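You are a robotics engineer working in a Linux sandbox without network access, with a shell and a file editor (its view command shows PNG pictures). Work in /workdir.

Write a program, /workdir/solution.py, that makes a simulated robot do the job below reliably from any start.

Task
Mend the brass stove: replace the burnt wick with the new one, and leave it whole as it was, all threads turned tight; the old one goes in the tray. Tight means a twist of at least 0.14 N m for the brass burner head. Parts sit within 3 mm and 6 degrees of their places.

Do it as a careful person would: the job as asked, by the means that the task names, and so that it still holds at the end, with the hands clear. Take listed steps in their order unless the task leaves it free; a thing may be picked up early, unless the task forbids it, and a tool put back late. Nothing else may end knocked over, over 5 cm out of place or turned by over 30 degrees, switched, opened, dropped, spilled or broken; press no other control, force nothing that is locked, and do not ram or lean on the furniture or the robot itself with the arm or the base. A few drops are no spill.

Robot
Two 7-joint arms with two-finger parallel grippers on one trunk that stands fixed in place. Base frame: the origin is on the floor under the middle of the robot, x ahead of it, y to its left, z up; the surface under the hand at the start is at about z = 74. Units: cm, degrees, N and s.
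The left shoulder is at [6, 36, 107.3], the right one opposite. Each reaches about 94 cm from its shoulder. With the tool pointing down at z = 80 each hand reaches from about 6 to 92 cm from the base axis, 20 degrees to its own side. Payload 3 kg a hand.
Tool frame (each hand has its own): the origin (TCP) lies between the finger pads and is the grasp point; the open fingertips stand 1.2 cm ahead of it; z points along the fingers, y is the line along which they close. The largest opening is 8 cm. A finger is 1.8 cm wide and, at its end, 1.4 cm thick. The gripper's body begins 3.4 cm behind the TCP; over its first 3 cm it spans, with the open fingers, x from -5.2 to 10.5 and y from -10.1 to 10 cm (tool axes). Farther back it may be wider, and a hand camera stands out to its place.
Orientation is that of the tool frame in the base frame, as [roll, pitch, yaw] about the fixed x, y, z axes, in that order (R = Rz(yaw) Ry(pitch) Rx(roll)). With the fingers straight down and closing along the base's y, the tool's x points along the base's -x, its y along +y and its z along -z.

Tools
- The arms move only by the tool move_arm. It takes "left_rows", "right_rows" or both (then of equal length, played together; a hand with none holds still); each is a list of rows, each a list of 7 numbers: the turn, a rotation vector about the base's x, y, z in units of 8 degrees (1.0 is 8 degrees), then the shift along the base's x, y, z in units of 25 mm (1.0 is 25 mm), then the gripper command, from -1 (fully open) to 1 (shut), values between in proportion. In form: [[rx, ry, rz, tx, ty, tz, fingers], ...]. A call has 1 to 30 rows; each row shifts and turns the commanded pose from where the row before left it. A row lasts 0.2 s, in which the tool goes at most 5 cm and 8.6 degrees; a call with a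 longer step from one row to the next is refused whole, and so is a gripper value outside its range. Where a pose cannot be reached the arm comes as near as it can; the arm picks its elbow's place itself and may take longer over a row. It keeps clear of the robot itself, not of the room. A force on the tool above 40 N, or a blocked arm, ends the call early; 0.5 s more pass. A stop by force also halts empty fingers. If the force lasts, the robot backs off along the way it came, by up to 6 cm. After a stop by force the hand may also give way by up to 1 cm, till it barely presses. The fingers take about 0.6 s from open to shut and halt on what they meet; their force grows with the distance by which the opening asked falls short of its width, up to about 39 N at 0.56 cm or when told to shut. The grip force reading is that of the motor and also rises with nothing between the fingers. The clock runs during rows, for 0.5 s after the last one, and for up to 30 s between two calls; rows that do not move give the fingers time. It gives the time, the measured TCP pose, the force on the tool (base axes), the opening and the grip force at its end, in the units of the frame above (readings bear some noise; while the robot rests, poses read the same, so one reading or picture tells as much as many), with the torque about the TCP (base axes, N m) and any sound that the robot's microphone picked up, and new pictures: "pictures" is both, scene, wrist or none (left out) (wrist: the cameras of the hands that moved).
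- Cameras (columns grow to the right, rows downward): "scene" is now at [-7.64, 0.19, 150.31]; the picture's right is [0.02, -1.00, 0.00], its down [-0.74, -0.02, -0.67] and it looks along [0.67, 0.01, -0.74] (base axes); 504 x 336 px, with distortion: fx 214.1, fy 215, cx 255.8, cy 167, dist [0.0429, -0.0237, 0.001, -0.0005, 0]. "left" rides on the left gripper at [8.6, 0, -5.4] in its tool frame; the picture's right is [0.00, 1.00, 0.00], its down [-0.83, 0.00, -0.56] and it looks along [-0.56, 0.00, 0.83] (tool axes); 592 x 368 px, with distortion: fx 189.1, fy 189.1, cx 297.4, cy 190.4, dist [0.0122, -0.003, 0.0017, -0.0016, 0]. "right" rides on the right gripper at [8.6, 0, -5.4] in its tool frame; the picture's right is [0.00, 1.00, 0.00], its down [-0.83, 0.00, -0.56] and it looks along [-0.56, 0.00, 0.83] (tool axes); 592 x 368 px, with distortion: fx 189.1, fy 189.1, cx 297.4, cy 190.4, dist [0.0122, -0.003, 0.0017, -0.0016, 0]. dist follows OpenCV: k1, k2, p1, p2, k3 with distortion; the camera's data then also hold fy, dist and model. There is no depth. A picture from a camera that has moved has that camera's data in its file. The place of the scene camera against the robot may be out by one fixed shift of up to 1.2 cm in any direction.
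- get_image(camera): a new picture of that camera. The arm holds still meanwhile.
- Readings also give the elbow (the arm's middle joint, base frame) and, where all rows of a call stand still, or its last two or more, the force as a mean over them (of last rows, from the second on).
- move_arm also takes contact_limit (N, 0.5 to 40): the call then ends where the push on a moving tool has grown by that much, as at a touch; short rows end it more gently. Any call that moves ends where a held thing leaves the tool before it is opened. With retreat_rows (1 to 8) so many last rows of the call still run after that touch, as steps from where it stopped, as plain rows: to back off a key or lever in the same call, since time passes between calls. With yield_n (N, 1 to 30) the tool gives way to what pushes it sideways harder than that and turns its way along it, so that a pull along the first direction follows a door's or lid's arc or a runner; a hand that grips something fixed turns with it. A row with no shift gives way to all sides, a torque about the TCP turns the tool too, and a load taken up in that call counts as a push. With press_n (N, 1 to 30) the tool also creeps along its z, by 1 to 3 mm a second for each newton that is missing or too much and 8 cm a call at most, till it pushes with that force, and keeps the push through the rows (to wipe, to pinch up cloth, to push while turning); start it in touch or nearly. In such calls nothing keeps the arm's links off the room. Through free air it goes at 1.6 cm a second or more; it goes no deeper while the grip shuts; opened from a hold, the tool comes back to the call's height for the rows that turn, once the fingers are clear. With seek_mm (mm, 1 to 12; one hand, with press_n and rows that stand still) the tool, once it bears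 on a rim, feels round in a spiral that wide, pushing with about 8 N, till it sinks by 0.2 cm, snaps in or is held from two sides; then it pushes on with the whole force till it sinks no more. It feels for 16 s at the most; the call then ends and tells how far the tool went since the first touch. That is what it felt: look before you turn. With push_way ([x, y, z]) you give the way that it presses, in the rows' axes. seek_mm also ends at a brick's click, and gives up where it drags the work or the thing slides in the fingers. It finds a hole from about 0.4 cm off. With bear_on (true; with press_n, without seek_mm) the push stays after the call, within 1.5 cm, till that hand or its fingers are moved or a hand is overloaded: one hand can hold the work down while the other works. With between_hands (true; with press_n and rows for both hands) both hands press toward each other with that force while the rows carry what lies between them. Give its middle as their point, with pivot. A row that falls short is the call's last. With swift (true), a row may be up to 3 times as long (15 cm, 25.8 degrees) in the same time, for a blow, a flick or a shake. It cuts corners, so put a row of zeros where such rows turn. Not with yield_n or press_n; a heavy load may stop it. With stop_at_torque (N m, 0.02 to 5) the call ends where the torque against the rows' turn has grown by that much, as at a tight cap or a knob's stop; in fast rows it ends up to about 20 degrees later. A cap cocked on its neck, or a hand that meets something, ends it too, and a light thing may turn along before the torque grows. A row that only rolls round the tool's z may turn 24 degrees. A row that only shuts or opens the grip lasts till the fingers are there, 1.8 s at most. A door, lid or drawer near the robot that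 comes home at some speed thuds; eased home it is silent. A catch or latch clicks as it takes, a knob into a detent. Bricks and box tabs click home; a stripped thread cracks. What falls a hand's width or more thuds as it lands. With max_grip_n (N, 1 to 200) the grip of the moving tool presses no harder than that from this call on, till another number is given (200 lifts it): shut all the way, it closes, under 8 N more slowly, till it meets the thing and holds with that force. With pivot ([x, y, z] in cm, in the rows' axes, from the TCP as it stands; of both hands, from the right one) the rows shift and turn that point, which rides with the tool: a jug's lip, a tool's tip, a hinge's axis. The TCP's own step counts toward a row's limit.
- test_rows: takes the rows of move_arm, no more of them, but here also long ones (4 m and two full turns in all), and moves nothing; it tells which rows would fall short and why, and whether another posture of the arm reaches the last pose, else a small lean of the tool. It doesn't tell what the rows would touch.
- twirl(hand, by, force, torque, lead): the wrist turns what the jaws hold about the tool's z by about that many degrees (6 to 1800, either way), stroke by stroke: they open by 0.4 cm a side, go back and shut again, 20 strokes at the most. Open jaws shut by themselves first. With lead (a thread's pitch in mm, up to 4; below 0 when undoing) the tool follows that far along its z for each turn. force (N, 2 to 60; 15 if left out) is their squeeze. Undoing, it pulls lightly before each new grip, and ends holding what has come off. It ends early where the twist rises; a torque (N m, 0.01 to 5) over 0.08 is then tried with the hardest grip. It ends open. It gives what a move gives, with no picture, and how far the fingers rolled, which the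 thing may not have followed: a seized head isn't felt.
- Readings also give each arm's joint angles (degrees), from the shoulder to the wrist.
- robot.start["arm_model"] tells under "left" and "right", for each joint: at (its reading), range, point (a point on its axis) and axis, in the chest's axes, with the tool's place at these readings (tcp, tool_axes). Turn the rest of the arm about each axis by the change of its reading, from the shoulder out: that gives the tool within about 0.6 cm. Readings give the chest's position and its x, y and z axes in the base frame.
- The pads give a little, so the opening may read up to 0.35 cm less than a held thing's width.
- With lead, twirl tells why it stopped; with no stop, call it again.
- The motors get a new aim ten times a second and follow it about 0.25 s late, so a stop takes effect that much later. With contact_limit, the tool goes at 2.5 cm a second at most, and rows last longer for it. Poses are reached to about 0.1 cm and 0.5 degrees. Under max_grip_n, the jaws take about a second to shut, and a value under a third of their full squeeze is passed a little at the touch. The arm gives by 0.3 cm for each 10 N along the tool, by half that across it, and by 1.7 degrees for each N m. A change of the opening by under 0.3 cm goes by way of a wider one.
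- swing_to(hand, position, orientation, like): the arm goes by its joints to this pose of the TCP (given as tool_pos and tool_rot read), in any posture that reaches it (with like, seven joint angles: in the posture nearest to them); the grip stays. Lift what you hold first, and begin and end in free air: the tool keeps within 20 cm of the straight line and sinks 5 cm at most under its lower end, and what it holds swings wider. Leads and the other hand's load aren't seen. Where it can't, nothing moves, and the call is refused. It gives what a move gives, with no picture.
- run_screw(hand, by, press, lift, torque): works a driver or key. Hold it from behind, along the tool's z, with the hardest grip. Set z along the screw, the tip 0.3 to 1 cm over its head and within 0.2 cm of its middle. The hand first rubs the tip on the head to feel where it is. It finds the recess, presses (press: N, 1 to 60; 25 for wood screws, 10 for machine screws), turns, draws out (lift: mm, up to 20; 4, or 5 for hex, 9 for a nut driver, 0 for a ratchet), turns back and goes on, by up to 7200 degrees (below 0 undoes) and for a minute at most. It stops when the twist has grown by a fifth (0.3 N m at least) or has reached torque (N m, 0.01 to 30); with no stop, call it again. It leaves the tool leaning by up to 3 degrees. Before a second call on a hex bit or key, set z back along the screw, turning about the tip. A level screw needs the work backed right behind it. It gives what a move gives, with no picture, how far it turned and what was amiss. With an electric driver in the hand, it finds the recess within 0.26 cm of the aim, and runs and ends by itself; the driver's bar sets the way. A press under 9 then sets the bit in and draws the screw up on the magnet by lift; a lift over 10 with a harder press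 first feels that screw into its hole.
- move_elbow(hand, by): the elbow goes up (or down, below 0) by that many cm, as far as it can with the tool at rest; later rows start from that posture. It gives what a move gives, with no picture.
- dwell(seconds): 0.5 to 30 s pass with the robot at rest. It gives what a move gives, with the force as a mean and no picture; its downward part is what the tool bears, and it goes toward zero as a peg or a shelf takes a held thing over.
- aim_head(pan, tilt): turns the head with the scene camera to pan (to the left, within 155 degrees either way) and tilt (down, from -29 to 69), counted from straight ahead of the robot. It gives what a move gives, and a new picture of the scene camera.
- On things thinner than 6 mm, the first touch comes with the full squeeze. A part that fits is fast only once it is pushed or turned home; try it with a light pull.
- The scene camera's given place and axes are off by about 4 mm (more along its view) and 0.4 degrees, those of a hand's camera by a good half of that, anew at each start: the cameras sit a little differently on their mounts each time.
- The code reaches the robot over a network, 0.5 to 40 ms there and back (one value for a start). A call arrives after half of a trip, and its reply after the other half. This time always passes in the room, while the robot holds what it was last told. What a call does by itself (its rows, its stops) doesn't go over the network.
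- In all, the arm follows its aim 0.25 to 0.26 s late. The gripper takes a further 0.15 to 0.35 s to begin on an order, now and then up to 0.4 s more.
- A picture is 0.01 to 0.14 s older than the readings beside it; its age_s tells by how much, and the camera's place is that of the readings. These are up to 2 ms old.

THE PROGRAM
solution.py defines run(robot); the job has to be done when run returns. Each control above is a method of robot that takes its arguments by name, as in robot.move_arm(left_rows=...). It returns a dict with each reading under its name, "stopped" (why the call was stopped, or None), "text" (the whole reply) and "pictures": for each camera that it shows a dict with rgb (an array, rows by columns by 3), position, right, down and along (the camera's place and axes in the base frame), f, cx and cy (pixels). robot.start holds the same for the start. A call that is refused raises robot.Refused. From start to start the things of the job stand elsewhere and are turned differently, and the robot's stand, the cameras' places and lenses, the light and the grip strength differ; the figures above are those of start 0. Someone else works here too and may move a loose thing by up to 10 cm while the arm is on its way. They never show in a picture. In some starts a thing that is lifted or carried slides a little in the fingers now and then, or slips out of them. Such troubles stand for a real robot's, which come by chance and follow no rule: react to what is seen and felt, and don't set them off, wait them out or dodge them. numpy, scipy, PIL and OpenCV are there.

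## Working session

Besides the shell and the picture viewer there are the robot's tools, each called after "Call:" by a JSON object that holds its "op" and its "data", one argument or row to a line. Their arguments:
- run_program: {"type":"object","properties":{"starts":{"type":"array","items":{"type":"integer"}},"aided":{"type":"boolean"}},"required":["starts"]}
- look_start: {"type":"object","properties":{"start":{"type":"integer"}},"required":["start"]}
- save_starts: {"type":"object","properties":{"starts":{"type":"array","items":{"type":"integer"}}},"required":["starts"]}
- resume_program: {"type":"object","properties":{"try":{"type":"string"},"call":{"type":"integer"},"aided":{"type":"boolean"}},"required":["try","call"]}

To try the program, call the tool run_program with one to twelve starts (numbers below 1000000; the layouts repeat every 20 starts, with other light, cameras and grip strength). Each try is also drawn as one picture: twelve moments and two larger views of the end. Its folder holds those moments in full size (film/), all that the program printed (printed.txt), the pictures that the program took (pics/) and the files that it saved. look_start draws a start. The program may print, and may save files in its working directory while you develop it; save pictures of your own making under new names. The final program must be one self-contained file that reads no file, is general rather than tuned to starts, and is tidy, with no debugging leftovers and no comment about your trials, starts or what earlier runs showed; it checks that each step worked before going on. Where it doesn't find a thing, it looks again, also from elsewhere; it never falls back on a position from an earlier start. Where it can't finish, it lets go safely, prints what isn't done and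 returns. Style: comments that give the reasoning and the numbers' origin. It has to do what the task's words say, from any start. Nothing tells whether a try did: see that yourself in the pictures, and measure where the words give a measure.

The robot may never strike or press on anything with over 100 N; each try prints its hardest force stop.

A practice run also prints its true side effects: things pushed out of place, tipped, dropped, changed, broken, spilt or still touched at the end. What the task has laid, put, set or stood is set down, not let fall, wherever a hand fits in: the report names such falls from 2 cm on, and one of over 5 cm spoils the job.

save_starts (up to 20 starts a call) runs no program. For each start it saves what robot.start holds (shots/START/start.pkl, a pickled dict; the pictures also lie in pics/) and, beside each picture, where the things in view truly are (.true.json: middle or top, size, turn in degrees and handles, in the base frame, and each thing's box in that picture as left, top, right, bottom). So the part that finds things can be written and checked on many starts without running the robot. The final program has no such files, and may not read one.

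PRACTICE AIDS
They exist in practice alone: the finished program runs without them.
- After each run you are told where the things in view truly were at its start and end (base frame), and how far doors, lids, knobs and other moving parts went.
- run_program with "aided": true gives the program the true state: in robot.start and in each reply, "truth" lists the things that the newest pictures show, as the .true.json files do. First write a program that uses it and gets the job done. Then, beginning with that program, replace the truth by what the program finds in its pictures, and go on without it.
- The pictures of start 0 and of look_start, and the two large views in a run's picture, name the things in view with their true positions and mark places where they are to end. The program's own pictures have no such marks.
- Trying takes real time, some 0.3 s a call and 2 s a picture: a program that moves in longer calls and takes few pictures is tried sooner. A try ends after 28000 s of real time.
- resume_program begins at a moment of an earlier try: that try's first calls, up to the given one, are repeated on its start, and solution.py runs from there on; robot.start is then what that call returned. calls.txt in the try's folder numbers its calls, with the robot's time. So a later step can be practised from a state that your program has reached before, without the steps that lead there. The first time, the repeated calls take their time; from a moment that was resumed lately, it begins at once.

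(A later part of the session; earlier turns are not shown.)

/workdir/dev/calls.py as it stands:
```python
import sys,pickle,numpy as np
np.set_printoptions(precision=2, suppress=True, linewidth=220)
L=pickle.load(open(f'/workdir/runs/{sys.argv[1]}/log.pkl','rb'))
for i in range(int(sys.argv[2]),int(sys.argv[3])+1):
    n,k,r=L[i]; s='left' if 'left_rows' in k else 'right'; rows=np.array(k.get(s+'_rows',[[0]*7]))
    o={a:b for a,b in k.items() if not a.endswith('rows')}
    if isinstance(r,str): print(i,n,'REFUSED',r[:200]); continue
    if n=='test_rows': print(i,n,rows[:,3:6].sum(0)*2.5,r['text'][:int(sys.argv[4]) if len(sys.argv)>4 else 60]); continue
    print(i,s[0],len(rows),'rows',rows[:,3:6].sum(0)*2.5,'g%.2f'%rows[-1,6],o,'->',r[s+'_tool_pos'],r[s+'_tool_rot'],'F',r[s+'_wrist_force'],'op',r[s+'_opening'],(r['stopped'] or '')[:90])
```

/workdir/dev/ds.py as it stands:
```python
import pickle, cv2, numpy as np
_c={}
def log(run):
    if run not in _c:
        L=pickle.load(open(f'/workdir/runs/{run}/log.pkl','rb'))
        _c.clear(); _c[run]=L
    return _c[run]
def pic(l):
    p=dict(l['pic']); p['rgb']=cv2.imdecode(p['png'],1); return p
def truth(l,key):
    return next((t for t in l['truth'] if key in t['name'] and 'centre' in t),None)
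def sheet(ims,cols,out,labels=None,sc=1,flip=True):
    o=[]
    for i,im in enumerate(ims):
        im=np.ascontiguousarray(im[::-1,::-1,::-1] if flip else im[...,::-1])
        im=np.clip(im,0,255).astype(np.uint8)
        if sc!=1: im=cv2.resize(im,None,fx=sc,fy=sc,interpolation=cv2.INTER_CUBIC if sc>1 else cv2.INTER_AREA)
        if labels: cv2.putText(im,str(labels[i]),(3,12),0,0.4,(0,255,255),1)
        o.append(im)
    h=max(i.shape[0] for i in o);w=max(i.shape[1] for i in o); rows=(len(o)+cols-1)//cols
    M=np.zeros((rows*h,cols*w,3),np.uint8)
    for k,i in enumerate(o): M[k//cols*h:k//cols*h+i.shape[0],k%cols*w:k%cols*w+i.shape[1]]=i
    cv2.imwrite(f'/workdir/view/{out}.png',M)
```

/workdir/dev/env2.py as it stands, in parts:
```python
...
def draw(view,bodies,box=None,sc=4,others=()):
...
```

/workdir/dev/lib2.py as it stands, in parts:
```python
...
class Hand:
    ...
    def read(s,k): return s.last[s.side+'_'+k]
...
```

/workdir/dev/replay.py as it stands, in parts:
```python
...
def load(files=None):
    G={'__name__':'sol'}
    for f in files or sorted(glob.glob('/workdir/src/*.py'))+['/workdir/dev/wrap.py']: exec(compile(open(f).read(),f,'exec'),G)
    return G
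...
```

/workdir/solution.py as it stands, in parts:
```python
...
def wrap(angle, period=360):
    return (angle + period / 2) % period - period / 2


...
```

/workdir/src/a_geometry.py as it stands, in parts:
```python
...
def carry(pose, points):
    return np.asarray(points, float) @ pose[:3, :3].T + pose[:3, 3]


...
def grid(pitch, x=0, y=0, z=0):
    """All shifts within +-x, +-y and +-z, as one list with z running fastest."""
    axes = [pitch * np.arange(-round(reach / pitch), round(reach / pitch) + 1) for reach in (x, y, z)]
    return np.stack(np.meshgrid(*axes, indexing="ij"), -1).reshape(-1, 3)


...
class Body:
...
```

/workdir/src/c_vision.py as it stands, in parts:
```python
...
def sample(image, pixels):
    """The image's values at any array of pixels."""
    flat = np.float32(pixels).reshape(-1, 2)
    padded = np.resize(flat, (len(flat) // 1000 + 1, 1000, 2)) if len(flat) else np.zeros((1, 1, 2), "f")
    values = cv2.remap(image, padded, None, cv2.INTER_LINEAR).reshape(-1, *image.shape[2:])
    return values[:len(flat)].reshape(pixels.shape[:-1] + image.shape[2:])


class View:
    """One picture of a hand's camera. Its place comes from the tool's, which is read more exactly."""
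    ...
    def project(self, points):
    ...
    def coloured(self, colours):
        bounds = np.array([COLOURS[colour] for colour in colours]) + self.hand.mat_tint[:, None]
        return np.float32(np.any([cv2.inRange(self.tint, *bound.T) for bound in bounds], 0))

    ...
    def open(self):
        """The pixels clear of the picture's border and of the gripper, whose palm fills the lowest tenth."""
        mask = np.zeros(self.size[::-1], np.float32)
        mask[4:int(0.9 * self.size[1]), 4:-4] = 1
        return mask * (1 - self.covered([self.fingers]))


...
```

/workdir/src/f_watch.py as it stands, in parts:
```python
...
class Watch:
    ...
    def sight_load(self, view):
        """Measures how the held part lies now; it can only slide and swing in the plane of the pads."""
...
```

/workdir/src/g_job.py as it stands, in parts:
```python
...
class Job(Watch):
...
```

```bash
cd /workdir && cat > dev/cases.py <<'EOF'
"""Rebuilds logged sightings for offline evaluation with the present sources."""
exec(open('/workdir/dev/env2.py').read())
NAMES={'pot rest':'rest','outer cap':'outer','inner cap':'inner','burner head':'burner','burnt wick':'burnt','new wick':'new wick'}
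class Run:
    def __init__(s,run):
        s.run=run; s.log=pickle.load(open(f'/workdir/runs/{run}/log.pkl','rb')); s.cases=pickle.load(open(f'/workdir/runs/{run}/cases.pkl','rb')); s.start=s.log[0][2]
    def view(s,job,i,side='right'):
        h=getattr(job,side); r=s.log[i][2]; h.reply=r; p=dict(r['pictures'][side]); p['rgb']=cv2.imdecode(p['png'],1); return View(p,h)
    def build(s,c):
        job=Job(s); b=job.bench; b.mat=c['mat']; b.tight=c['tight']; P={p.name:p for p in b.parts}
        for x,(pose,lost,seated) in zip((b.tank,b.board,b.tray,*b.parts),c['bodies']):
            x.pose,x.lost=pose,lost
            if seated is not None: x.seated=seated
        for side,d in c['hands'].items():
            h=getattr(job,side); h.mount,h.mat_tint,h.grasp,h.load=d['mount'],d['mat_tint'],d['grasp'],P.get(d['load'])
        job.hand=getattr(job,c['side'])
        def dec(x):
            if x[0]=='view': return s.view(job,x[1],x[2])
            if x[0]=='views': return [dec(v) for v in x[1]]
            return P[x[1]] if x[0]=='part' else x[1]
        return job,[dec(x) for x in c['args']]
    def case(s,n,name): return next(c for c in s.cases if c['n']==n and c['name']==name)
def true(c,key): return next((t for n,t in c['truth'].items() if NAMES.get(key,key) in n),None)
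SC=[]; _bf=best_fit
def best_fit(*a,**k):
    s=_bf(*a,**k); SC.append(round(float(s),2)); return s
def crop(view,bodies,at,half=60,sc=3,others=()):
    c=view.project(np.array(at,float)).astype(int); c=np.clip(c,half,view.size-half)
    return draw(view,bodies,(c[0]-half,c[1]-half,c[0]+half,c[1]+half),sc=sc,others=others)
EOF
cat > /tmp/t4.py <<'EOF'
exec(open('/workdir/dev/cases.py').read())
R=Run('013_start5'); job,_=R.build(R.cases[0]); b=job.bench
idx=[i for i,(n,k,r) in enumerate(R.log) if isinstance(r,dict) and r['pictures'] and i>R.cases[0]['n']][:4]
V=[R.view(job,i) for i in idx]
print(job.right.mat_tint)
pts=grid(0.5,9,4)+b.axis+[-1,-13,0]
for v in V:
    t=sample(v.tint,v.project(pts))[sample(v.open,v.project(pts))>0.9]-job.right.mat_tint; print(np.percentile(t,[5,50,95],axis=0).T.ravel())
sheet([v.rgb for v in V]+[255*np.dstack([v.coloured(('wood',))]*3) for v in V],4,'out',sc=0.6)
EOF
OMP_NUM_THREADS=1 python /tmp/t4.py; grep -n 'inner' runs/013_start1/trace.txt | cut -c1-190 | head -50
```

```text
[0.03 0.04 4.63]
[ 0.05  0.14  0.48 -0.04  0.16  0.4  -1.38  0.41  0.55]
[0.12 0.14 0.16 0.13 0.17 0.24 0.35 0.48 0.58]
[0.11 0.13 0.15 0.11 0.14 0.18 0.25 0.42 0.53]
[ 0.14  0.16  0.19  0.2   0.25  0.28 -0.1   0.24  0.35]
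19:#59 t134 sight inner cap [ 55.49 -12.01  87.43] ERR [-0.01 -0.01 -0.07] tilt 0.0/0 [1.48] 0.1s
20:#62 t140 grip inner cap at [ 55.35 -12.1   88.14  -0.1    0.1   -0.1 ] F[-0.3  0.9  2.7] T[-0.05  0.01  0.05] op 2.19 [1.16, 1.48] 0.7s
21:#65 t146 sight_load inner cap in hand [-0.23  0.   -0.11] [-0.    0.01  0.  ] ERR [ 0.09  0.02 -0.09] tilt 0.2/0 [0.87, 0.86] 0.5s
22:#69 t152 sight inner cap [ 51.53 -42.    75.03] ERR [ 0.03 -0.   -0.07] tilt 0.0/0 [1.65] 0.1s
23:#69 t152 take_off ======== inner cap [0.87, 0.86, 1.65] 1.8s
128:#268 t550 sight inner cap [ 51.55 -42.01  75.03] ERR [ 0.05 -0.01 -0.07] tilt 0.0/0 [1.58] 0.1s
129:#271 t556 grip inner cap at [ 51.69 -41.9   75.93   0.1   -0.2   -0.2 ] F[0.9 0.7 0.7] T[-0.01  0.01  0.  ] op 2.22 [1.58] 0.2s
130:#274 t561 sight_load inner cap in hand [0.14 0.   0.08] [0.   0.11 0.  ] ERR [ 0.06  0.02 -0.06] tilt 0.1/0 [0.88, 1.42] 0.4s
132:#278 t565 insert inner cap False miss [ 0.06  0.06  1.43  0.01  0.1  -0.09] F[-0.4  0.5  0.4] [] 0.0s
133:#279 t566 sight_load inner cap in hand [0.13 0.   0.09] [0.   0.02 0.  ] ERR [ 0.03  0.06 -0.11] tilt 0.2/0 [1.23, 1.45] 0.5s
135:#283 t570 insert inner cap False miss [ 0.03 -0.04  1.39 -0.14  0.1  -0.18] F[-0.4 -0.3  0. ] [] 0.0s
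136:#284 t572 sight_load inner cap in hand [0.13 0.   0.09] [ 0.   -0.01  0.  ] ERR [ 0.08 -0.05 -0.12] tilt 0.3/2 [1.51, 1.52] 0.8s
138:#288 t576 insert inner cap False miss [-0.04 -0.    1.53 -0.06  0.1   0.19] F[ 1.2 -0.3 -0.3] [] 0.0s
139:#289 t577 sight_load inner cap in hand [ 0.12 -0.    0.09] [ 0.   -0.11 -0.  ] ERR [ 0.04  0.05 -0.12] tilt 0.2/0 [0.99, 1.48] 0.7s
141:#293 t582 insert inner cap False miss [ 0.02 -0.05  1.4  -0.01  0.1   0.09] F[ 0.2 -0.2 -0.1] [] 0.0s
142:#294 t583 sight_load inner cap in hand [ 0.12 -0.    0.1 ] [ 0.   -0.19 -0.  ] ERR [ 0.03  0.01 -0.08] tilt 0.3/0 [0.98, 1.43] 0.5s
144:#299 t589 insert inner cap False miss [-0.02  0.07  0.86  0.02 -0.3  -0.09] F[ 1.1  0.1 -1.3] [] 0.0s
145:#300 t590 sight_load inner cap in hand [ 0.11 -0.    0.1 ] [ 0.   -0.28 -0.  ] ERR [ 0.12  0.   -0.1 ] tilt 0.4/1 [0.98, 1.49] 0.3s
147:#304 t594 insert inner cap False miss [ 0.04 -0.12  1.55  0.04 -0.2  -0.18] F[0.2 0.3 0.4] [] 0.0s
148:#305 t595 sight_load inner cap in hand [ 0.11 -0.    0.1 ] [ 0.   -0.32 -0.  ] ERR [ 0.1  -0.06 -0.15] tilt 0.4/1 [0.94, 1.52] 0.5s
150:#309 t599 insert inner cap False miss [-0.01 -0.05  1.6  -0.04  0.2  -0.02] F[ 0.3  0.1 -0.1] [] 0.0s
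151:#310 t600 sight_load inner cap in hand [ 0.11 -0.    0.1 ] [-0.   -0.37 -0.  ] ERR [ 0.03 -0.   -0.15] tilt 0.3/1 [0.95, 1.48] 0.5s
153:#314 t604 insert inner cap False miss [ 0.01 -0.    1.54  0.02 -0.1   0.03] F[ 0.3 -1.5  0.3] [] 0.0s
154:#315 t605 sight_load inner cap in hand [ 0.11 -0.    0.1 ] [-0.   -0.42 -0.  ] ERR [ 0.07  0.01 -0.1 ] tilt 0.1/1 [0.95, 1.49] 0.3s
156:#319 t610 insert inner cap False miss [-0.02  0.11  1.47  0.01 -0.1  -0.02] F[0.3 0.5 0.2] [] 0.0s
157:#320 t611 put_on ['inner cap'] RAISED Mishap it does not go into its place [0.95, 1.49, 1.24]
158:#322 t615 sight_load inner cap in hand [0.09 0.   1.76] [-180.     0.    -0.8] ERR [ 0.06 -0.02 -0.1 ] tilt 179.5/0 [0.95, 0.95] 0.3s
159:#326 t622 sight inner cap [ 43.46 -41.97  75.03] ERR [ 0.06  0.03 -0.07] tilt 180.0/0 [1.28] 0.1s
160:#328 t624 sight inner cap [ 43.43 -41.96  75.03] ERR [ 0.03  0.04 -0.07] tilt 180.0/0 [0.94] 0.1s
161:#329 t625 grip ['inner cap'] RAISED Mishap out of reach [0.94]
162:#329 t625 put_on ['inner cap'] RAISED Mishap out of reach [0.94]
163:#335 t635 recognise inner cap near [ 43.43 -41.96  74.88] True (array([ 43.44, -41.98,  75.03]), 0, 'ERR [ 0.04  0.02 -0.07] tilt 0.0/0') [1.56, 1.55] 3.4s
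164:#335 t635 search ======== inner cap [1.56, 1.55] 3.6s
165:#337 t645 sight inner cap [ 43.45 -41.98  75.03] ERR [ 0.05  0.02 -0.07] tilt 0.0/0 [1.56] 0.1s
166:#340 t650 grip inner cap at [ 43.49 -41.97  75.91   0.    -0.2   -0.  ] F[-0.2  0.   0.8] T[ 0.02 -0.02 -0.04] op 2.20 [1.56] 0.2s
167:#343 t656 sight_load inner cap in hand [-0.03 -0.    0.06] [ 0.  -0.1 -0. ] ERR [ 0.05 -0.02 -0.08] tilt 0.2/0 [0.91, 1.44] 0.3s
169:#347 t660 insert inner cap False miss [ 0.07 -0.1   1.41 -0.47 -0.1   0.  ] F[0.1 0.8 0.5] [] 0.0s
170:#348 t661 sight_load inner cap in hand [-0.03 -0.    0.06] [-0.   -0.19  0.  ] ERR [ 0.14 -0.   -0.07] tilt 0.4/1 [1.01, 1.42] 0.4s
172:#353 t667 insert inner cap True miss [-0.07  0.07 -0.    0.   -0.2  -0.09] F[-0.7 -0.2 -0.5] [] 0.0s
174:#357 t674 sight inner cap [ 55.41 -11.28  87.41] ERR [ 0.01  0.02 -0.09] tilt 1.0/0 [1.51] 0.3s
175:#357 t674 put_on ======== inner cap [1.25, 1.22, 1.51] 3.6s
```

View /workdir/view/out.png

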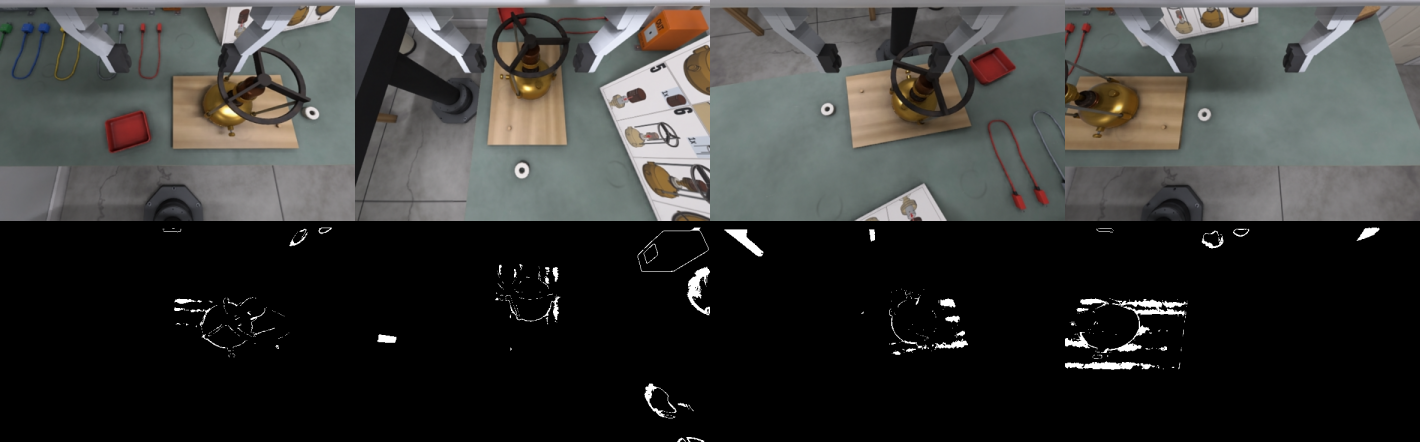

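```bash
cd /workdir && grep -h 'insert' runs/013_start{0,2,3,4}/trace.txt | cut -c1-110; sed -n '131p;134p;137p;140p;143p;168p;171p' runs/013_start1/trace.txt | cut -c1-120; python dev/calls.py 013_start1 275 283; python dev/calls.py 013_start1 327 329
```

```text
#174 t382 insert new wick False miss [-0.03 -0.09  2.15  0.3   0.1   0.08] F[-0.2  1.  -0.9] [] 0.0s
#180 t389 insert new wick False miss [ 0.02  0.03  2.19 -0.   -0.1   0.08] F[-0.4 -1.5  0.1] [] 0.0s
#186 t395 insert new wick False miss [ 0.04  0.02  2.25  0.07 -0.1   0.11] F[ 0.1 -0.5 -0.2] [] 0.0s
#194 t406 insert new wick True miss [-0.02 -0.01  0.03 -0.02 -0.1   0.03] F[ 1.   0.  -0.1] [] 0.1s
#210 t434 insert burner head True miss [ 0.06 -0.02  0.42  0.19  0.2   0.23] F[ 0.7 -1.1 -0.6] [] 0.0s
#278 t573 insert inner cap True miss [-0.01 -0.03 -0.   -0.03  0.   -0.09] F[-0.6 -0.1 -0.2] [] 0.0s
#296 t604 insert outer cap True miss [ 0.03  0.    0.01 -0.03  0.    0.14] F[-0.1 -0.1 -0.4] [] 0.0s
#314 t639 insert pot rest True miss [ 0.02 -0.03  0.03 -0.14  0.13  0.12] F[ 0.3 -0.5 -2. ] [] 0.0s
#208 t408 insert new wick False miss [-0.04  0.04  2.55 -0.13  0.1   0.01] F[-0.3  0.3  0.3] [] 0.0s
#213 t413 insert new wick False miss [-0.01  0.08  3.1  -0.22  0.1  -0.02] F[0.2 0.7 0.2] [] 0.0s
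#220 t422 insert new wick False miss [0.05 0.03 1.55 0.1  0.1  0.1 ] F[0.1 0.  0.1] [] 0.0s
#226 t428 insert new wick False miss [-0.09 -0.    2.49 -0.1   0.2  -0.03] F[ 0.6 -0.1 -0.5] [] 0.0s
#232 t434 insert new wick False miss [-0.09  0.03  2.44 -0.21  0.   -0.26] F[0.7 0.2 0.1] [] 0.0s
#237 t439 insert new wick False miss [ 0.02  0.01  3.23 -0.15  0.   -0.23] F[-1.2  0.2  0.5] [] 0.0s
#244 t448 insert new wick False miss [-0.   -0.01  1.1  -0.16  0.    0.41] F[ 0.4 -0.8 -0.8] [] 0.0s
#250 t455 insert new wick False miss [ 0.08 -0.01  2.55  0.19 -0.1   0.24] F[-0.5 -0.5  0.5] [] 0.0s
#256 t461 insert new wick False miss [-0.   -0.03  2.56  0.22 -0.1   0.18] F[ 0.6 -0.6  0. ] [] 0.0s
#294 t528 insert new wick False miss [-0.01  0.01  2.37  0.22 -0.   -0.13] F[ 0.  -0.6  0.2] [] 0.0s
#300 t535 insert new wick False miss [-0.05  0.02  2.46 -0.28  0.   -0.04] F[1.  0.3 0.8] [] 0.0s
#308 t545 insert new wick False miss [-0.02 -0.07  0.26 -0.34 -0.   -0.01] F[-0.4 -0.3  1.1] [] 0.0s
#314 t552 insert new wick False miss [0.07 0.04 2.51 0.14 0.1  0.07] F[ 0.3 -0.5  0.3] [] 0.0s
#320 t558 insert new wick False miss [-0.05  0.02  2.42  0.15 -0.4  -0.34] F[-0.6  0.6 -0.2] [] 0.0s
#325 t563 insert new wick False miss [-0.05  0.04  3.03  0.2   0.2  -0.26] F[0.5 0.5 0.2] [] 0.0s
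#333 t574 insert new wick False miss [ 0.01  0.01  0.27 -0.13  0.2  -0.22] F[ 0.  -0.6 -0.2] [] 0.1s
#339 t581 insert new wick False miss [-0.   -0.06  2.47 -0.22 -0.3   0.12] F[1.1 0.3 0.7] [] 0.0s
#344 t587 insert new wick False miss [ 0.09  0.07  2.56 -0.03 -0.1   0.03] F[-0.3  0.4 -0.4] [] 0.0s
#366 t623 insert new wick True miss [-0.03  0.05  0.03 -0.04 -0.3  -0.09] F[-0.4 -0.3  0. ] [] 0.0s
#382 t652 insert burner head True miss [-0.   -0.09  0.37 -0.08  0.2   0.1 ] F[-0.3  0.1 -0.2] [] 0.0s
#447 t791 insert inner cap True miss [ 0.1   0.04 -0.   -0.09 -0.2   0.33] F[-0.2 -0.3 -0.4] [] 0.0s
#465 t822 insert outer cap True miss [ 0.01 -0.04  0.01  0.17  0.3   0.02] F[-0.3 -0.3 -0.7] [] 0.0s
#483 t858 insert pot rest True miss [-0.02  0.06  0.02 -0.04  0.1  -0.05] F[ 0.  0. -3.] [] 0.0s
#211 t416 insert new wick False miss [ 0.05 -0.09  2.41 -0.12  0.4  -0.11] F[-0.1 -0.5  0.9] [] 0.0s
#217 t422 insert new wick False miss [-0.06  0.08  2.39 -0.07  0.2   0.19] F[0.2 0.9 0.9] [] 0.0s
#225 t432 insert new wick True miss [-0.05  0.03  0.18 -0.12 -0.3  -0.42] F[0.1 0.2 0.1] [] 0.0s
#241 t460 insert burner head True miss [ 0.   -0.14  0.38 -0.18  0.    0.08] F[-0.3  0.2 -0.3] [] 0.0s
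#310 t597 insert inner cap False miss [ 0.11  0.1   1.39 -0.15  0.1   0.01] F[ 0.9 -0.4 -0.5] [] 0.0s
#316 t605 insert inner cap True miss [-0.01  0.03 -0.01 -0.1   0.1  -0.07] F[0.3 0.2 0.2] [] 0.0s
#334 t634 insert outer cap True miss [ 0.04 -0.01  0.03 -0.1  -0.2  -0.  ] F[-0.6  0.7  0.2] [] 0.0s
#352 t667 insert pot rest True miss [-0.05  0.    0.06  0.01 -0.08 -0.11] F[-1.3  1.3 -1.7] [] 0.0s
#174 t381 insert new wick False miss [ 0.01  0.1   2.18 -0.07 -0.1   0.09] F[-0.4  0.7 -0.6] [] 0.0s
#182 t391 insert new wick True miss [ 0.06  0.04 -0.01  0.12  0.3   0.29] F[-0.5 -0.1  0.1] [] 0.1s
#198 t419 insert burner head True miss [-0.05 -0.01  0.4   0.13  0.2   0.29] F[-0.7  1.4  0. ] [] 0.0s
#266 t559 insert inner cap True miss [ 0.    0.04 -0.02 -0.24  0.1   0.21] F[0.5 0.2 1.1] [] 0.1s
#284 t590 insert outer cap True miss [ 0.07 -0.03  0.01 -0.28  0.2  -0.  ] F[-0.1  0.8  0.7] [] 0.0s
#302 t624 insert pot rest True miss [-0.   -0.05  0.04 -0.06  0.07  0.24] F[ 0.5 -0.1 -2.6] [] 0.0s
#274 t561 sight_stove [ 55.42 -11.34  75.15] yaw 1.3 ERR [-0.11  0.05] 0.3 [1.24] 0.5s
#279 t566 sight_stove [ 55.43 -11.33  75.15] yaw 1.5 ERR [-0.1   0.05] 0.5 [1.26] 0.5s
#284 t572 sight_stove [ 55.44 -11.35  75.15] yaw 1.4 ERR [-0.09  0.03] 0.4 [1.24] 0.6s
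#289 t577 sight_stove [ 55.45 -11.33  75.15] yaw 1.3 ERR [-0.08  0.06] 0.3 [1.24] 0.6s
#294 t583 sight_stove [ 55.43 -11.34  75.15] yaw 1.3 ERR [-0.1   0.04] 0.3 [1.24] 0.5s
#343 t656 sight_stove [ 55.42 -11.4   75.15] yaw 1.3 ERR [-0.01 -0.01] 0.3 [1.24] 0.4s
#348 t661 sight_stove [ 55.41 -11.36  75.15] yaw 1.3 ERR [-0.02  0.03] 0.3 [1.25] 0.4s
275 test_rows [ 0.   -0.03 -2.84] every row is in reach
276 r 1 rows [ 0.06 -0.06 -0.46] g1.00 {'pictures': 'none'} -> [55.59, -11.33, 90.77] [-179.6, 0.2, 179.0] F [-0.1, 0.0, 0.1] op 2.22 
277 r 1 rows [-0.03 -0.01 -0.43] g1.00 {'pictures': 'none'} -> [55.57, -11.36, 90.34] [179.9, 0.2, 179.1] F [-0.3, 1.0, 0.4] op 2.22 
278 r 5 rows [-0.01  0.02 -0.75] g1.00 {'contact_limit': 3, 'pictures': 'none'} -> [55.62, -11.28, 89.77] [179.9, 0.2, 179.1] F [-0.4, 0.5, 0.4] op 2.22 stopped in row 5 (right hand): the force on the tool changed by as much as was asked; the 
279 r 3 rows [-0.06 -0.06  1.42] g1.00 {'pictures': 'wrist'} -> [55.46, -11.25, 91.2] [179.9, 0.2, 179.1] F [0.0, -0.5, 0.5] op 2.22 
280 test_rows [ 0.    0.01 -2.84] every row is in reach
281 r 2 rows [ 0.23 -0.09 -0.51] g1.00 {'pictures': 'none'} -> [55.75, -11.39, 90.7] [179.8, -0.3, 179.1] F [1.4, 0.5, 0.0] op 2.22 
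282 r 1 rows [-0.06  0.05 -0.36] g1.00 {'pictures': 'none'} -> [55.71, -11.41, 90.39] [-179.6, 0.2, 179.1] F [0.6, -0.3, -0.3] op 2.22 
283 r 6 rows [-0.02  0.07 -0.8 ] g1.00 {'contact_limit': 3, 'pictures': 'none'} -> [55.72, -11.38, 89.73] [179.9, 0.2, 179.1] F [-0.4, -0.3, 0.0] op 2.22 stopped in row 6 (right hand): the force on the tool changed by as much as was asked; the 
327 test_rows [-0.19  0.02 -4.68] every row is in reach
328 r 7 rows [-0.19  0.02 -0.18] g0.02 {'pictures': 'wrist'} -> [43.34, -42.02, 80.36] [179.7, 25.8, 179.9] F [-0.4, 0.6, 0.3] op 3.88 
329 r 3 rows [ 0.09  0.06 -4.61] g0.02 {'contact_limit': 5, 'pictures': 'none'} -> [43.33, -42.01, 80.36] [179.7, 25.7, 179.9] F [-0.4, 0.2, 0.2] op 3.88 
```

```bash
cd /workdir && sed -n '196,210p' runs/013_start2/calls.txt; python dev/calls.py 013_start2 199 208 | cut -c1-170; grep -n 'new wick\|sight_stove' runs/013_start2/trace.txt | sed -n '16,30p' | cut -c1-170; grep -n 'inner' runs/013_start2/trace.txt | head -8 | cut -c1-170;  grep -n 'inner' runs/013_start3/trace.txt | head -8 | cut -c1-170
cat > dev/mkresume.py <<'EOF'
"""python dev/mkresume.py RUN N EXPERIMENT.py : solution.py that starts from the logged state at case N"""
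import sys,pickle,glob,base64
run,n,exp=sys.argv[1],int(sys.argv[2]),sys.argv[3]
c=[c for c in pickle.load(open(f'/workdir/runs/{run}/cases.pkl','rb')) if c['n']==n][-1]
c={k:v for k,v in c.items() if k in('bodies','hands','mat','tight','side')}
s=''.join(open(f).read() for f in sorted(glob.glob('/workdir/src/*.py')))+open('/workdir/dev/wrap.py').read()
s+='''
import base64
STATE=pickle.loads(base64.b64decode(%r))
def restored(robot):
    c=STATE; job=Job(robot); b=job.bench; b.mat=c['mat']; b.tight=c['tight']; P={p.name:p for p in b.parts}
    for x,(pose,lost,seated) in zip((b.tank,b.board,b.tray,*b.parts),c['bodies']):
        x.pose,x.lost=pose,lost
        if seated is not None: x.seated=seated
    for side,d in c['hands'].items():
        h=getattr(job,side); h.mount,h.mat_tint,h.grasp,h.load=d['mount'],d['mat_tint'],d['grasp'],P.get(d['load']); h.calibrated=h.mat_tint is not None
        h.gap=0 if h.load else h.opening; h.width=h.opening
    job.hand=getattr(job,c['side']); return job
'''%base64.b64encode(pickle.dumps(c)).decode()+open('/workdir/dev/'+exp).read()
open('/workdir/solution.py','w').write(s)
EOF
```

```text
196 386.4 s move_arm
197 393.0 s move_arm
198 395.5 s move_arm
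199 397.4 s move_arm
200 398.2 s move_arm
201 399.5 s move_arm
202 399.6 s test_rows
203 402.4 s move_arm
204 403.5 s test_rows
205 404.5 s move_arm
206 405.2 s move_arm
207 406.8 s move_arm
208 407.9 s move_arm
209 409.1 s move_arm
210 410.0 s test_rows
199 r 1 rows [0. 0. 0.] g1.00 {'max_grip_n': 15, 'pictures': 'none'} -> [62.36, -18.58, 76.85] [179.8, 0.0, 179.9] F [1.0, -0.4, -0.1] op 3.72 
200 r 1 rows [0. 0. 0.] g1.00 {'pictures': 'none'} -> [62.36, -18.58, 76.85] [179.8, 0.0, 179.9] F [0.3, -0.1, 0.3] op 3.72 
201 r 4 rows [0.  0.  2.4] g1.00 {'pictures': 'none'} -> [62.39, -18.6, 79.28] [179.8, 0.0, 179.9] F [-0.8, -0.2, -0.3] op 3.72 
202 test_rows [ 3.38 16.78  4.38] every row is in reach
203 r 11 rows [ 3.38 16.78  8.58] g1.00 {'pictures': 'wrist'} -> [65.83, -1.92, 87.79] [179.8, 0.0, 179.9] F [-0.5, -0.2, -0.5] op 3.72 
204 test_rows [ 0.18  0.02 -4.45] every row is in reach
205 r 2 rows [ 0.15  0.17 -0.69] g1.00 {'pictures': 'none'} -> [65.97, -1.66, 87.14] [-179.7, 2.6, -179.7] F [0.4, -0.2, 1.1] op 3.72 
206 r 1 rows [ 0.01 -0.09 -0.39] g1.00 {'pictures': 'none'} -> [66.01, -1.71, 86.69] [179.8, 2.6, 179.8] F [0.1, -0.3, 0.6] op 3.72 
207 r 5 rows [-0.03 -0.04 -0.69] g1.00 {'contact_limit': 3, 'pictures': 'none'} -> [65.88, -1.72, 86.11] [179.9, 2.5, 179.9] F [-0.4, -0.1, -0.4] op 3.72 
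208 r 6 rows [ 0.1  -0.03 -0.91] g1.00 {'contact_limit': 3, 'pictures': 'none'} -> [65.94, -1.71, 85.95] [179.9, 2.5, 179.9] F [-0.3, 0.3, 0.3] op 3.72 stopped in row 3 (
72:#197 t393 sight new wick [ 62.41 -18.55  75.77] ERR [ 0.11 -0.05 -0.03] tilt 0.0/0 [1.79] 0.1s
73:#200 t398 grip new wick at [ 62.36 -18.58  76.85  -0.1    0.2   -0.  ] F[ 0.3 -0.1  0.3] T[-0.01  0.    0.02] op 3.72 [1.79] 0.2s
74:#203 t402 sight_load new wick in hand [ 0.21  0.   -0.28] [-0.    2.51 -0.  ] ERR [-0.23 -0.01  0.17] tilt 2.5/0 [1.82, 1.73] 0.6s
75:#203 t402 sight_stove [65.75 -1.75 75.17] yaw 1.8 ERR [-0.08 -0.07] -0.2 [1.02] 0.5s
76:#208 t408 insert new wick False miss [-0.04  0.04  2.55 -0.13  0.1   0.01] F[-0.3  0.3  0.3] [] 0.0s
77:#209 t409 sight_load new wick in hand [ 0.18  0.01 -0.27] [0.   2.68 0.  ] ERR [-0.2   0.01  0.2 ] tilt 0.6/1 [1.88, 1.77] 0.5s
78:#209 t409 sight_stove [65.74 -1.75 75.17] yaw 1.8 ERR [-0.09 -0.08] -0.2 [1.01] 0.4s
79:#213 t413 insert new wick False miss [-0.01  0.08  3.1  -0.22  0.1  -0.02] F[0.2 0.7 0.2] [] 0.0s
80:#214 t414 sight_load new wick in hand [ 0.17  0.   -0.25] [ 0.   2.8 -0. ] ERR [-0.24  0.03  0.1 ] tilt 0.1/2 [1.9, 1.8] 0.5s
81:#214 t414 sight_stove [65.72 -1.74 75.17] yaw 1.9 ERR [-0.11 -0.07] -0.1 [1.01] 0.4s
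82:#220 t422 insert new wick False miss [0.05 0.03 1.55 0.1  0.1  0.1 ] F[0.1 0.  0.1] [] 0.0s
83:#221 t423 sight_load new wick in hand [ 0.16 -0.   -0.25] [0.   2.87 0.  ] ERR [-0.21 -0.02  0.12] tilt 0.2/2 [1.9, 1.83] 0.5s
84:#221 t423 sight_stove [65.75 -1.72 75.17] yaw 1.9 ERR [-0.08 -0.05] -0.1 [1.0] 0.3s
85:#226 t428 insert new wick False miss [-0.09 -0.    2.49 -0.1   0.2  -0.03] F[ 0.6 -0.1 -0.5] [] 0.0s
86:#227 t429 sight_load new wick in hand [ 0.15 -0.   -0.24] [-0.    2.94  0.  ] ERR [-0.19  0.05  0.13] tilt 0.2/2 [1.88, 1.83] 0.5s
19:#61 t134 sight inner cap [65.48 -2.   87.44] ERR [-0.02  0.   -0.06] tilt 0.0/0 [1.34] 0.1s
20:#64 t139 grip inner cap at [65.46 -2.05 88.43  0.   -0.   -0.1 ] F[-0.9 -0.2  0.5] T[ 0.02  0.   -0.03] op 2.20 [1.11, 1.34] 0.7s
21:#67 t144 sight_load inner cap in hand [-0.52 -0.01 -0.23] [  0.   -53.02   0.  ] ERR [ 1.07 -0.03  0.72] tilt 53.1/0 [1.13, 0.85] 0.5s
22:#69 t148 take_off ['inner cap'] RAISED Mishap something is in the way where it was to go [1.34, 1.13, 0.85]
23:#71 t151 sight_load inner cap in hand [ 0.76 -0.01 -0.38] [  0.   -17.45   0.  ] ERR [-0.   -0.06  0.74] tilt 30.5/48 [0.71, 0.51] 0.6s
24:#75 t157 sight inner cap [ 67.36 -33.94  75.04] ERR [-0.04 -0.04 -0.06] tilt 0.0/0 [1.6] 0.2s
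183:#436 t774 sight inner cap [ 67.38 -33.95  75.04] ERR [-0.02 -0.05 -0.06] tilt 0.0/0 [1.6] 0.1s
184:#439 t778 grip inner cap at [ 67.32 -33.87  75.8   -0.1   -0.2   -0.  ] F[ 0.3 -0.9  0.1] T[-0.01 -0.02  0.  ] op 2.15 [1.6] 0.3s
19:#59 t138 sight inner cap [65.49 -6.96 87.45] ERR [-0.01  0.04 -0.05] tilt 0.0/0 [1.34] 0.1s
20:#62 t143 grip inner cap at [65.45 -7.08 88.24  0.1  -0.1  -0.  ] F[-0.9  1.5  0.7] T[-0.02  0.   -0.02] op 2.17 [1.13, 1.34] 0.7s
21:#65 t148 sight_load inner cap in hand [-2.08 -0.   -0.79] [ 0.    0.63 -0.  ] ERR [ 2.03 -0.02  0.64] tilt 0.4/0 [1.52, 1.18] 0.4s
22:#69 t155 sight ['inner cap'] RAISED Mishap the inner cap is not where it was [0.71]
23:#69 t155 take_off ['inner cap'] RAISED Mishap the inner cap is not where it was [1.52, 1.18, 0.71]
24:#75 t164 recognise inner cap near [ 57.03 -30.69  74.91] True (array([ 55.35, -30.75,  75.05]), 0, 'ERR [ 0.05  0.05 -0.05] tilt 0.0/0') [1.53, 1.5] 4.1s
25:#75 t164 search ======== inner cap [1.53, 1.5] 4.4s
127:#300 t584 sight inner cap [ 55.36 -30.78  75.05] ERR [ 0.06  0.02 -0.05] tilt 0.0/0 [1.4] 0.1s
```

```bash
cd /workdir && for r in runs/008_start* runs/007_start0; do echo == $r; grep -E 'in hand|STOP|FAIL|MOVED' $r/printed.txt | awk '/in hand/ {s=$0; sub(/.*in hand/,"",s); gsub(/[\[\]]/,"",s); split(s,a," "); if (a[1]*a[1]+a[2]*a[2]<9 && a[3]<7 && a[3]>-3 && $0 !~ /tank/) {n=$0; sub(/ *\* /,"",n); sub(/\[.*\] *[-0-9.]+ [-0-9]+ in/,"",n); t=$0; sub(/ in hand.*/,"",t); k=split(t,b," "); printf "%s:%s,%s,%s,t%s | ", substr($3,1,5), a[1],a[2],a[3],b[k]}; next} {printf "\n%s\n", substr($0,1,40)}'; echo; done | cut -c1-900
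```

```text
== runs/008_start1

!!MOVED early red plug [85.2, 14.0, 74.6

== runs/008_start2

== runs/008_start3

!!STOP    t75 [ 66.39 -37.95  82.89] [-1

FAIL inner

== runs/008_start4

== runs/008_start5

FAIL inner

== runs/008_start6

== runs/008_start7

!!MOVED early red plug [80.2, 29.0, 74.6

!!STOP    t130 [50.52  2.62 96.89] [-179

FAIL outer

== runs/008_start8

!!STOP    t52 [ 68.5  -41.96  94.39] [-1

FAIL outer

== runs/007_start0
legge:2.29,0.04,6.46,t0 | legge:2.28,0.05,6.5,t1 | legge:2.23,-0.03,6.41,t0 | legge:2.22,0.04,6.51,t0 | outer:-0.07,-0.05,0.56,t0 | outer:-0.03,-0.04,1.84,t0 | outer:-0.08,0.05,1.84,t0 | outer:0.,0.04,1.84,t0 | inner:-0.07,-0.01,0.81,t0 | inner:-0.11,0.04,0.82,t0 | inner:-0.04,-0.01,0.79,t0 | inner:-0.1,0.02,0.76,t0 | burne:-0.02,0.03,-0.24,t0 | burne:0.02,0.04,-0.43,t0 | burne:0.01,0.01,-0.51,t0 | burne:0.04,0.01,-0.51,t0 | burne:-0.06,0.03,-0.51,t0 | burne:-0.05,0.01,-0.51,t0 | burne:-0.03,-0.02,-0.52,t0 | burne:0.01,-0.04,-0.45,t0 | burne:-0.,-0.06,-0.48,t0 | wick:0.07,-0.02,1.22,t0 | wick:0.07,-0.02,1.26,t0 | wick:0.02,0.02,1.18,t0 | wick:0.06,0.03,1.17,t0 | wick:-0.16,0.02,1.1,t33 | wick:-0.13,-0.05,1.13,t33 | wick:-0.06,-0.01,1.1,t33 | wick:-0.09,0.02,1.02,t33 | wick:-0.15,0.02,1.19,t1 | wick:-0.13,-0.06,1.21,t1 | wick:-0.1,-0.,1.22,t0 | wick:-0.15,-0.03,1.23,t0 | burne:0.03,-0.01,
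!!STOP    t360 [ 60.67 -11.99  85.81] [-
burne:-0.03,0.01,-0.39,t0 | burne:0.05,0.01,-0.41,t0 | inner:-0.05,0.02,0.13,t1 | inner:-0.03,0.04,0.17,t0 | inner:0.01,0.02,0.1,t0 | inner:-0.01,-0.03,0.14,t0 | outer:0.08,0.05,0.7,t0 | outer:0.09,-0.01,0.6,t0 | outer:0.02,-0.03,0.69,t0 | outer:0.1,-0.01,0.61,t0 | legge:2.18,0.01,6.61,t0 | legge:2.11,0.05,6.58,t0 | legge:2.09,0.02,6.56,t0 | legge:2.11,0.05,6.57,t0 | 
```

```bash
cd /workdir && cat > /tmp/t5.py <<'EOF'
exec(open('/workdir/dev/cases.py').read())
ims=[]
for run,n in (('013_start2',67),('013_start3',65),('013_start2',203)):
    R=Run(run); c=R.case(n,'sight_load'); job,a=R.build(c); p=job.hand.load; before=p.pose.copy()
    job.sight_load(*a); print(SC[-2:])
    v=a[0]; at=carry(before,p.shape.middle)
    ims+=[crop(v,[Body(p.shape,before)],at,75,2.4),crop(v,[p],at,75,2.4)]
    m=job.hand
    c0=np.clip(v.project(at).astype(int),75,v.size-75); ims.append(cv2.resize(255*np.dstack([v.coloured(p.colours),v.open,v.open])[c0[1]-75:c0[1]+75,c0[0]-75:c0[0]+75],None,fx=2.4,fy=2.4))
sheet(ims,3,'out')
EOF
OMP_NUM_THREADS=1 python /tmp/t5.py
```

```text
[1.13, 0.85]
[1.52, 1.18]
[1.82, 1.73]
```

```bash
cd /workdir && ls && ls src dev runs | head -100 && wc -l src/*.py && cat mk.sh
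```

```text
dev
mk.sh
pics
runs
shots
solution.py
src
start0
tab.py
v.py
view
dev:
a1.py
a2.py
a3.py
bundle.py
calls.py
cases.py
dims.json
dims.py
ds.py
e1.py
e2.py
e3.py
e4.py
e5.py
e6.py
eng0.py
env.py
env2.py
fitdims.py
geo.py
lib.py
lib2.py
mkresume.py
mounts.pkl
replay.py
src_old
sub.py
wrap.py

runs:
002_start0
003_start0
004_start0
005_start0
006_start0
007_start0
008_start1
008_start2
008_start3
008_start4
008_start5
008_start6
008_start7
008_start8
009_start10
009_start11
009_start12
009_start13
009_start14
009_start15
009_start16
009_start17
009_start18
009_start9
010_start2
011_start0
011_start1
012_start0
012_start1
013_start0
013_start1
013_start2
013_start3
013_start4
013_start5

src:
a_geometry.py
b_shapes.py
c_vision.py
d_hand.py
e_bench.py
f_watch.py
g_job.py
  191 src/a_geometry.py
  111 src/b_shapes.py
  253 src/c_vision.py
  149 src/d_hand.py
  250 src/e_bench.py
  263 src/f_watch.py
  335 src/g_job.py
 1552 total
#!/bin/bash
# ./mk.sh            final program
# ./mk.sh dev [x.py] with the logging wrapper and extra hooks
cd /workdir
cat src/*.py > solution.py
if [ "$1" = dev ]; then cat dev/wrap.py >> solution.py; [ -n "$2" ] && cat dev/$2 >> solution.py; fi
python -c "import solution" && wc -l solution.py
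```

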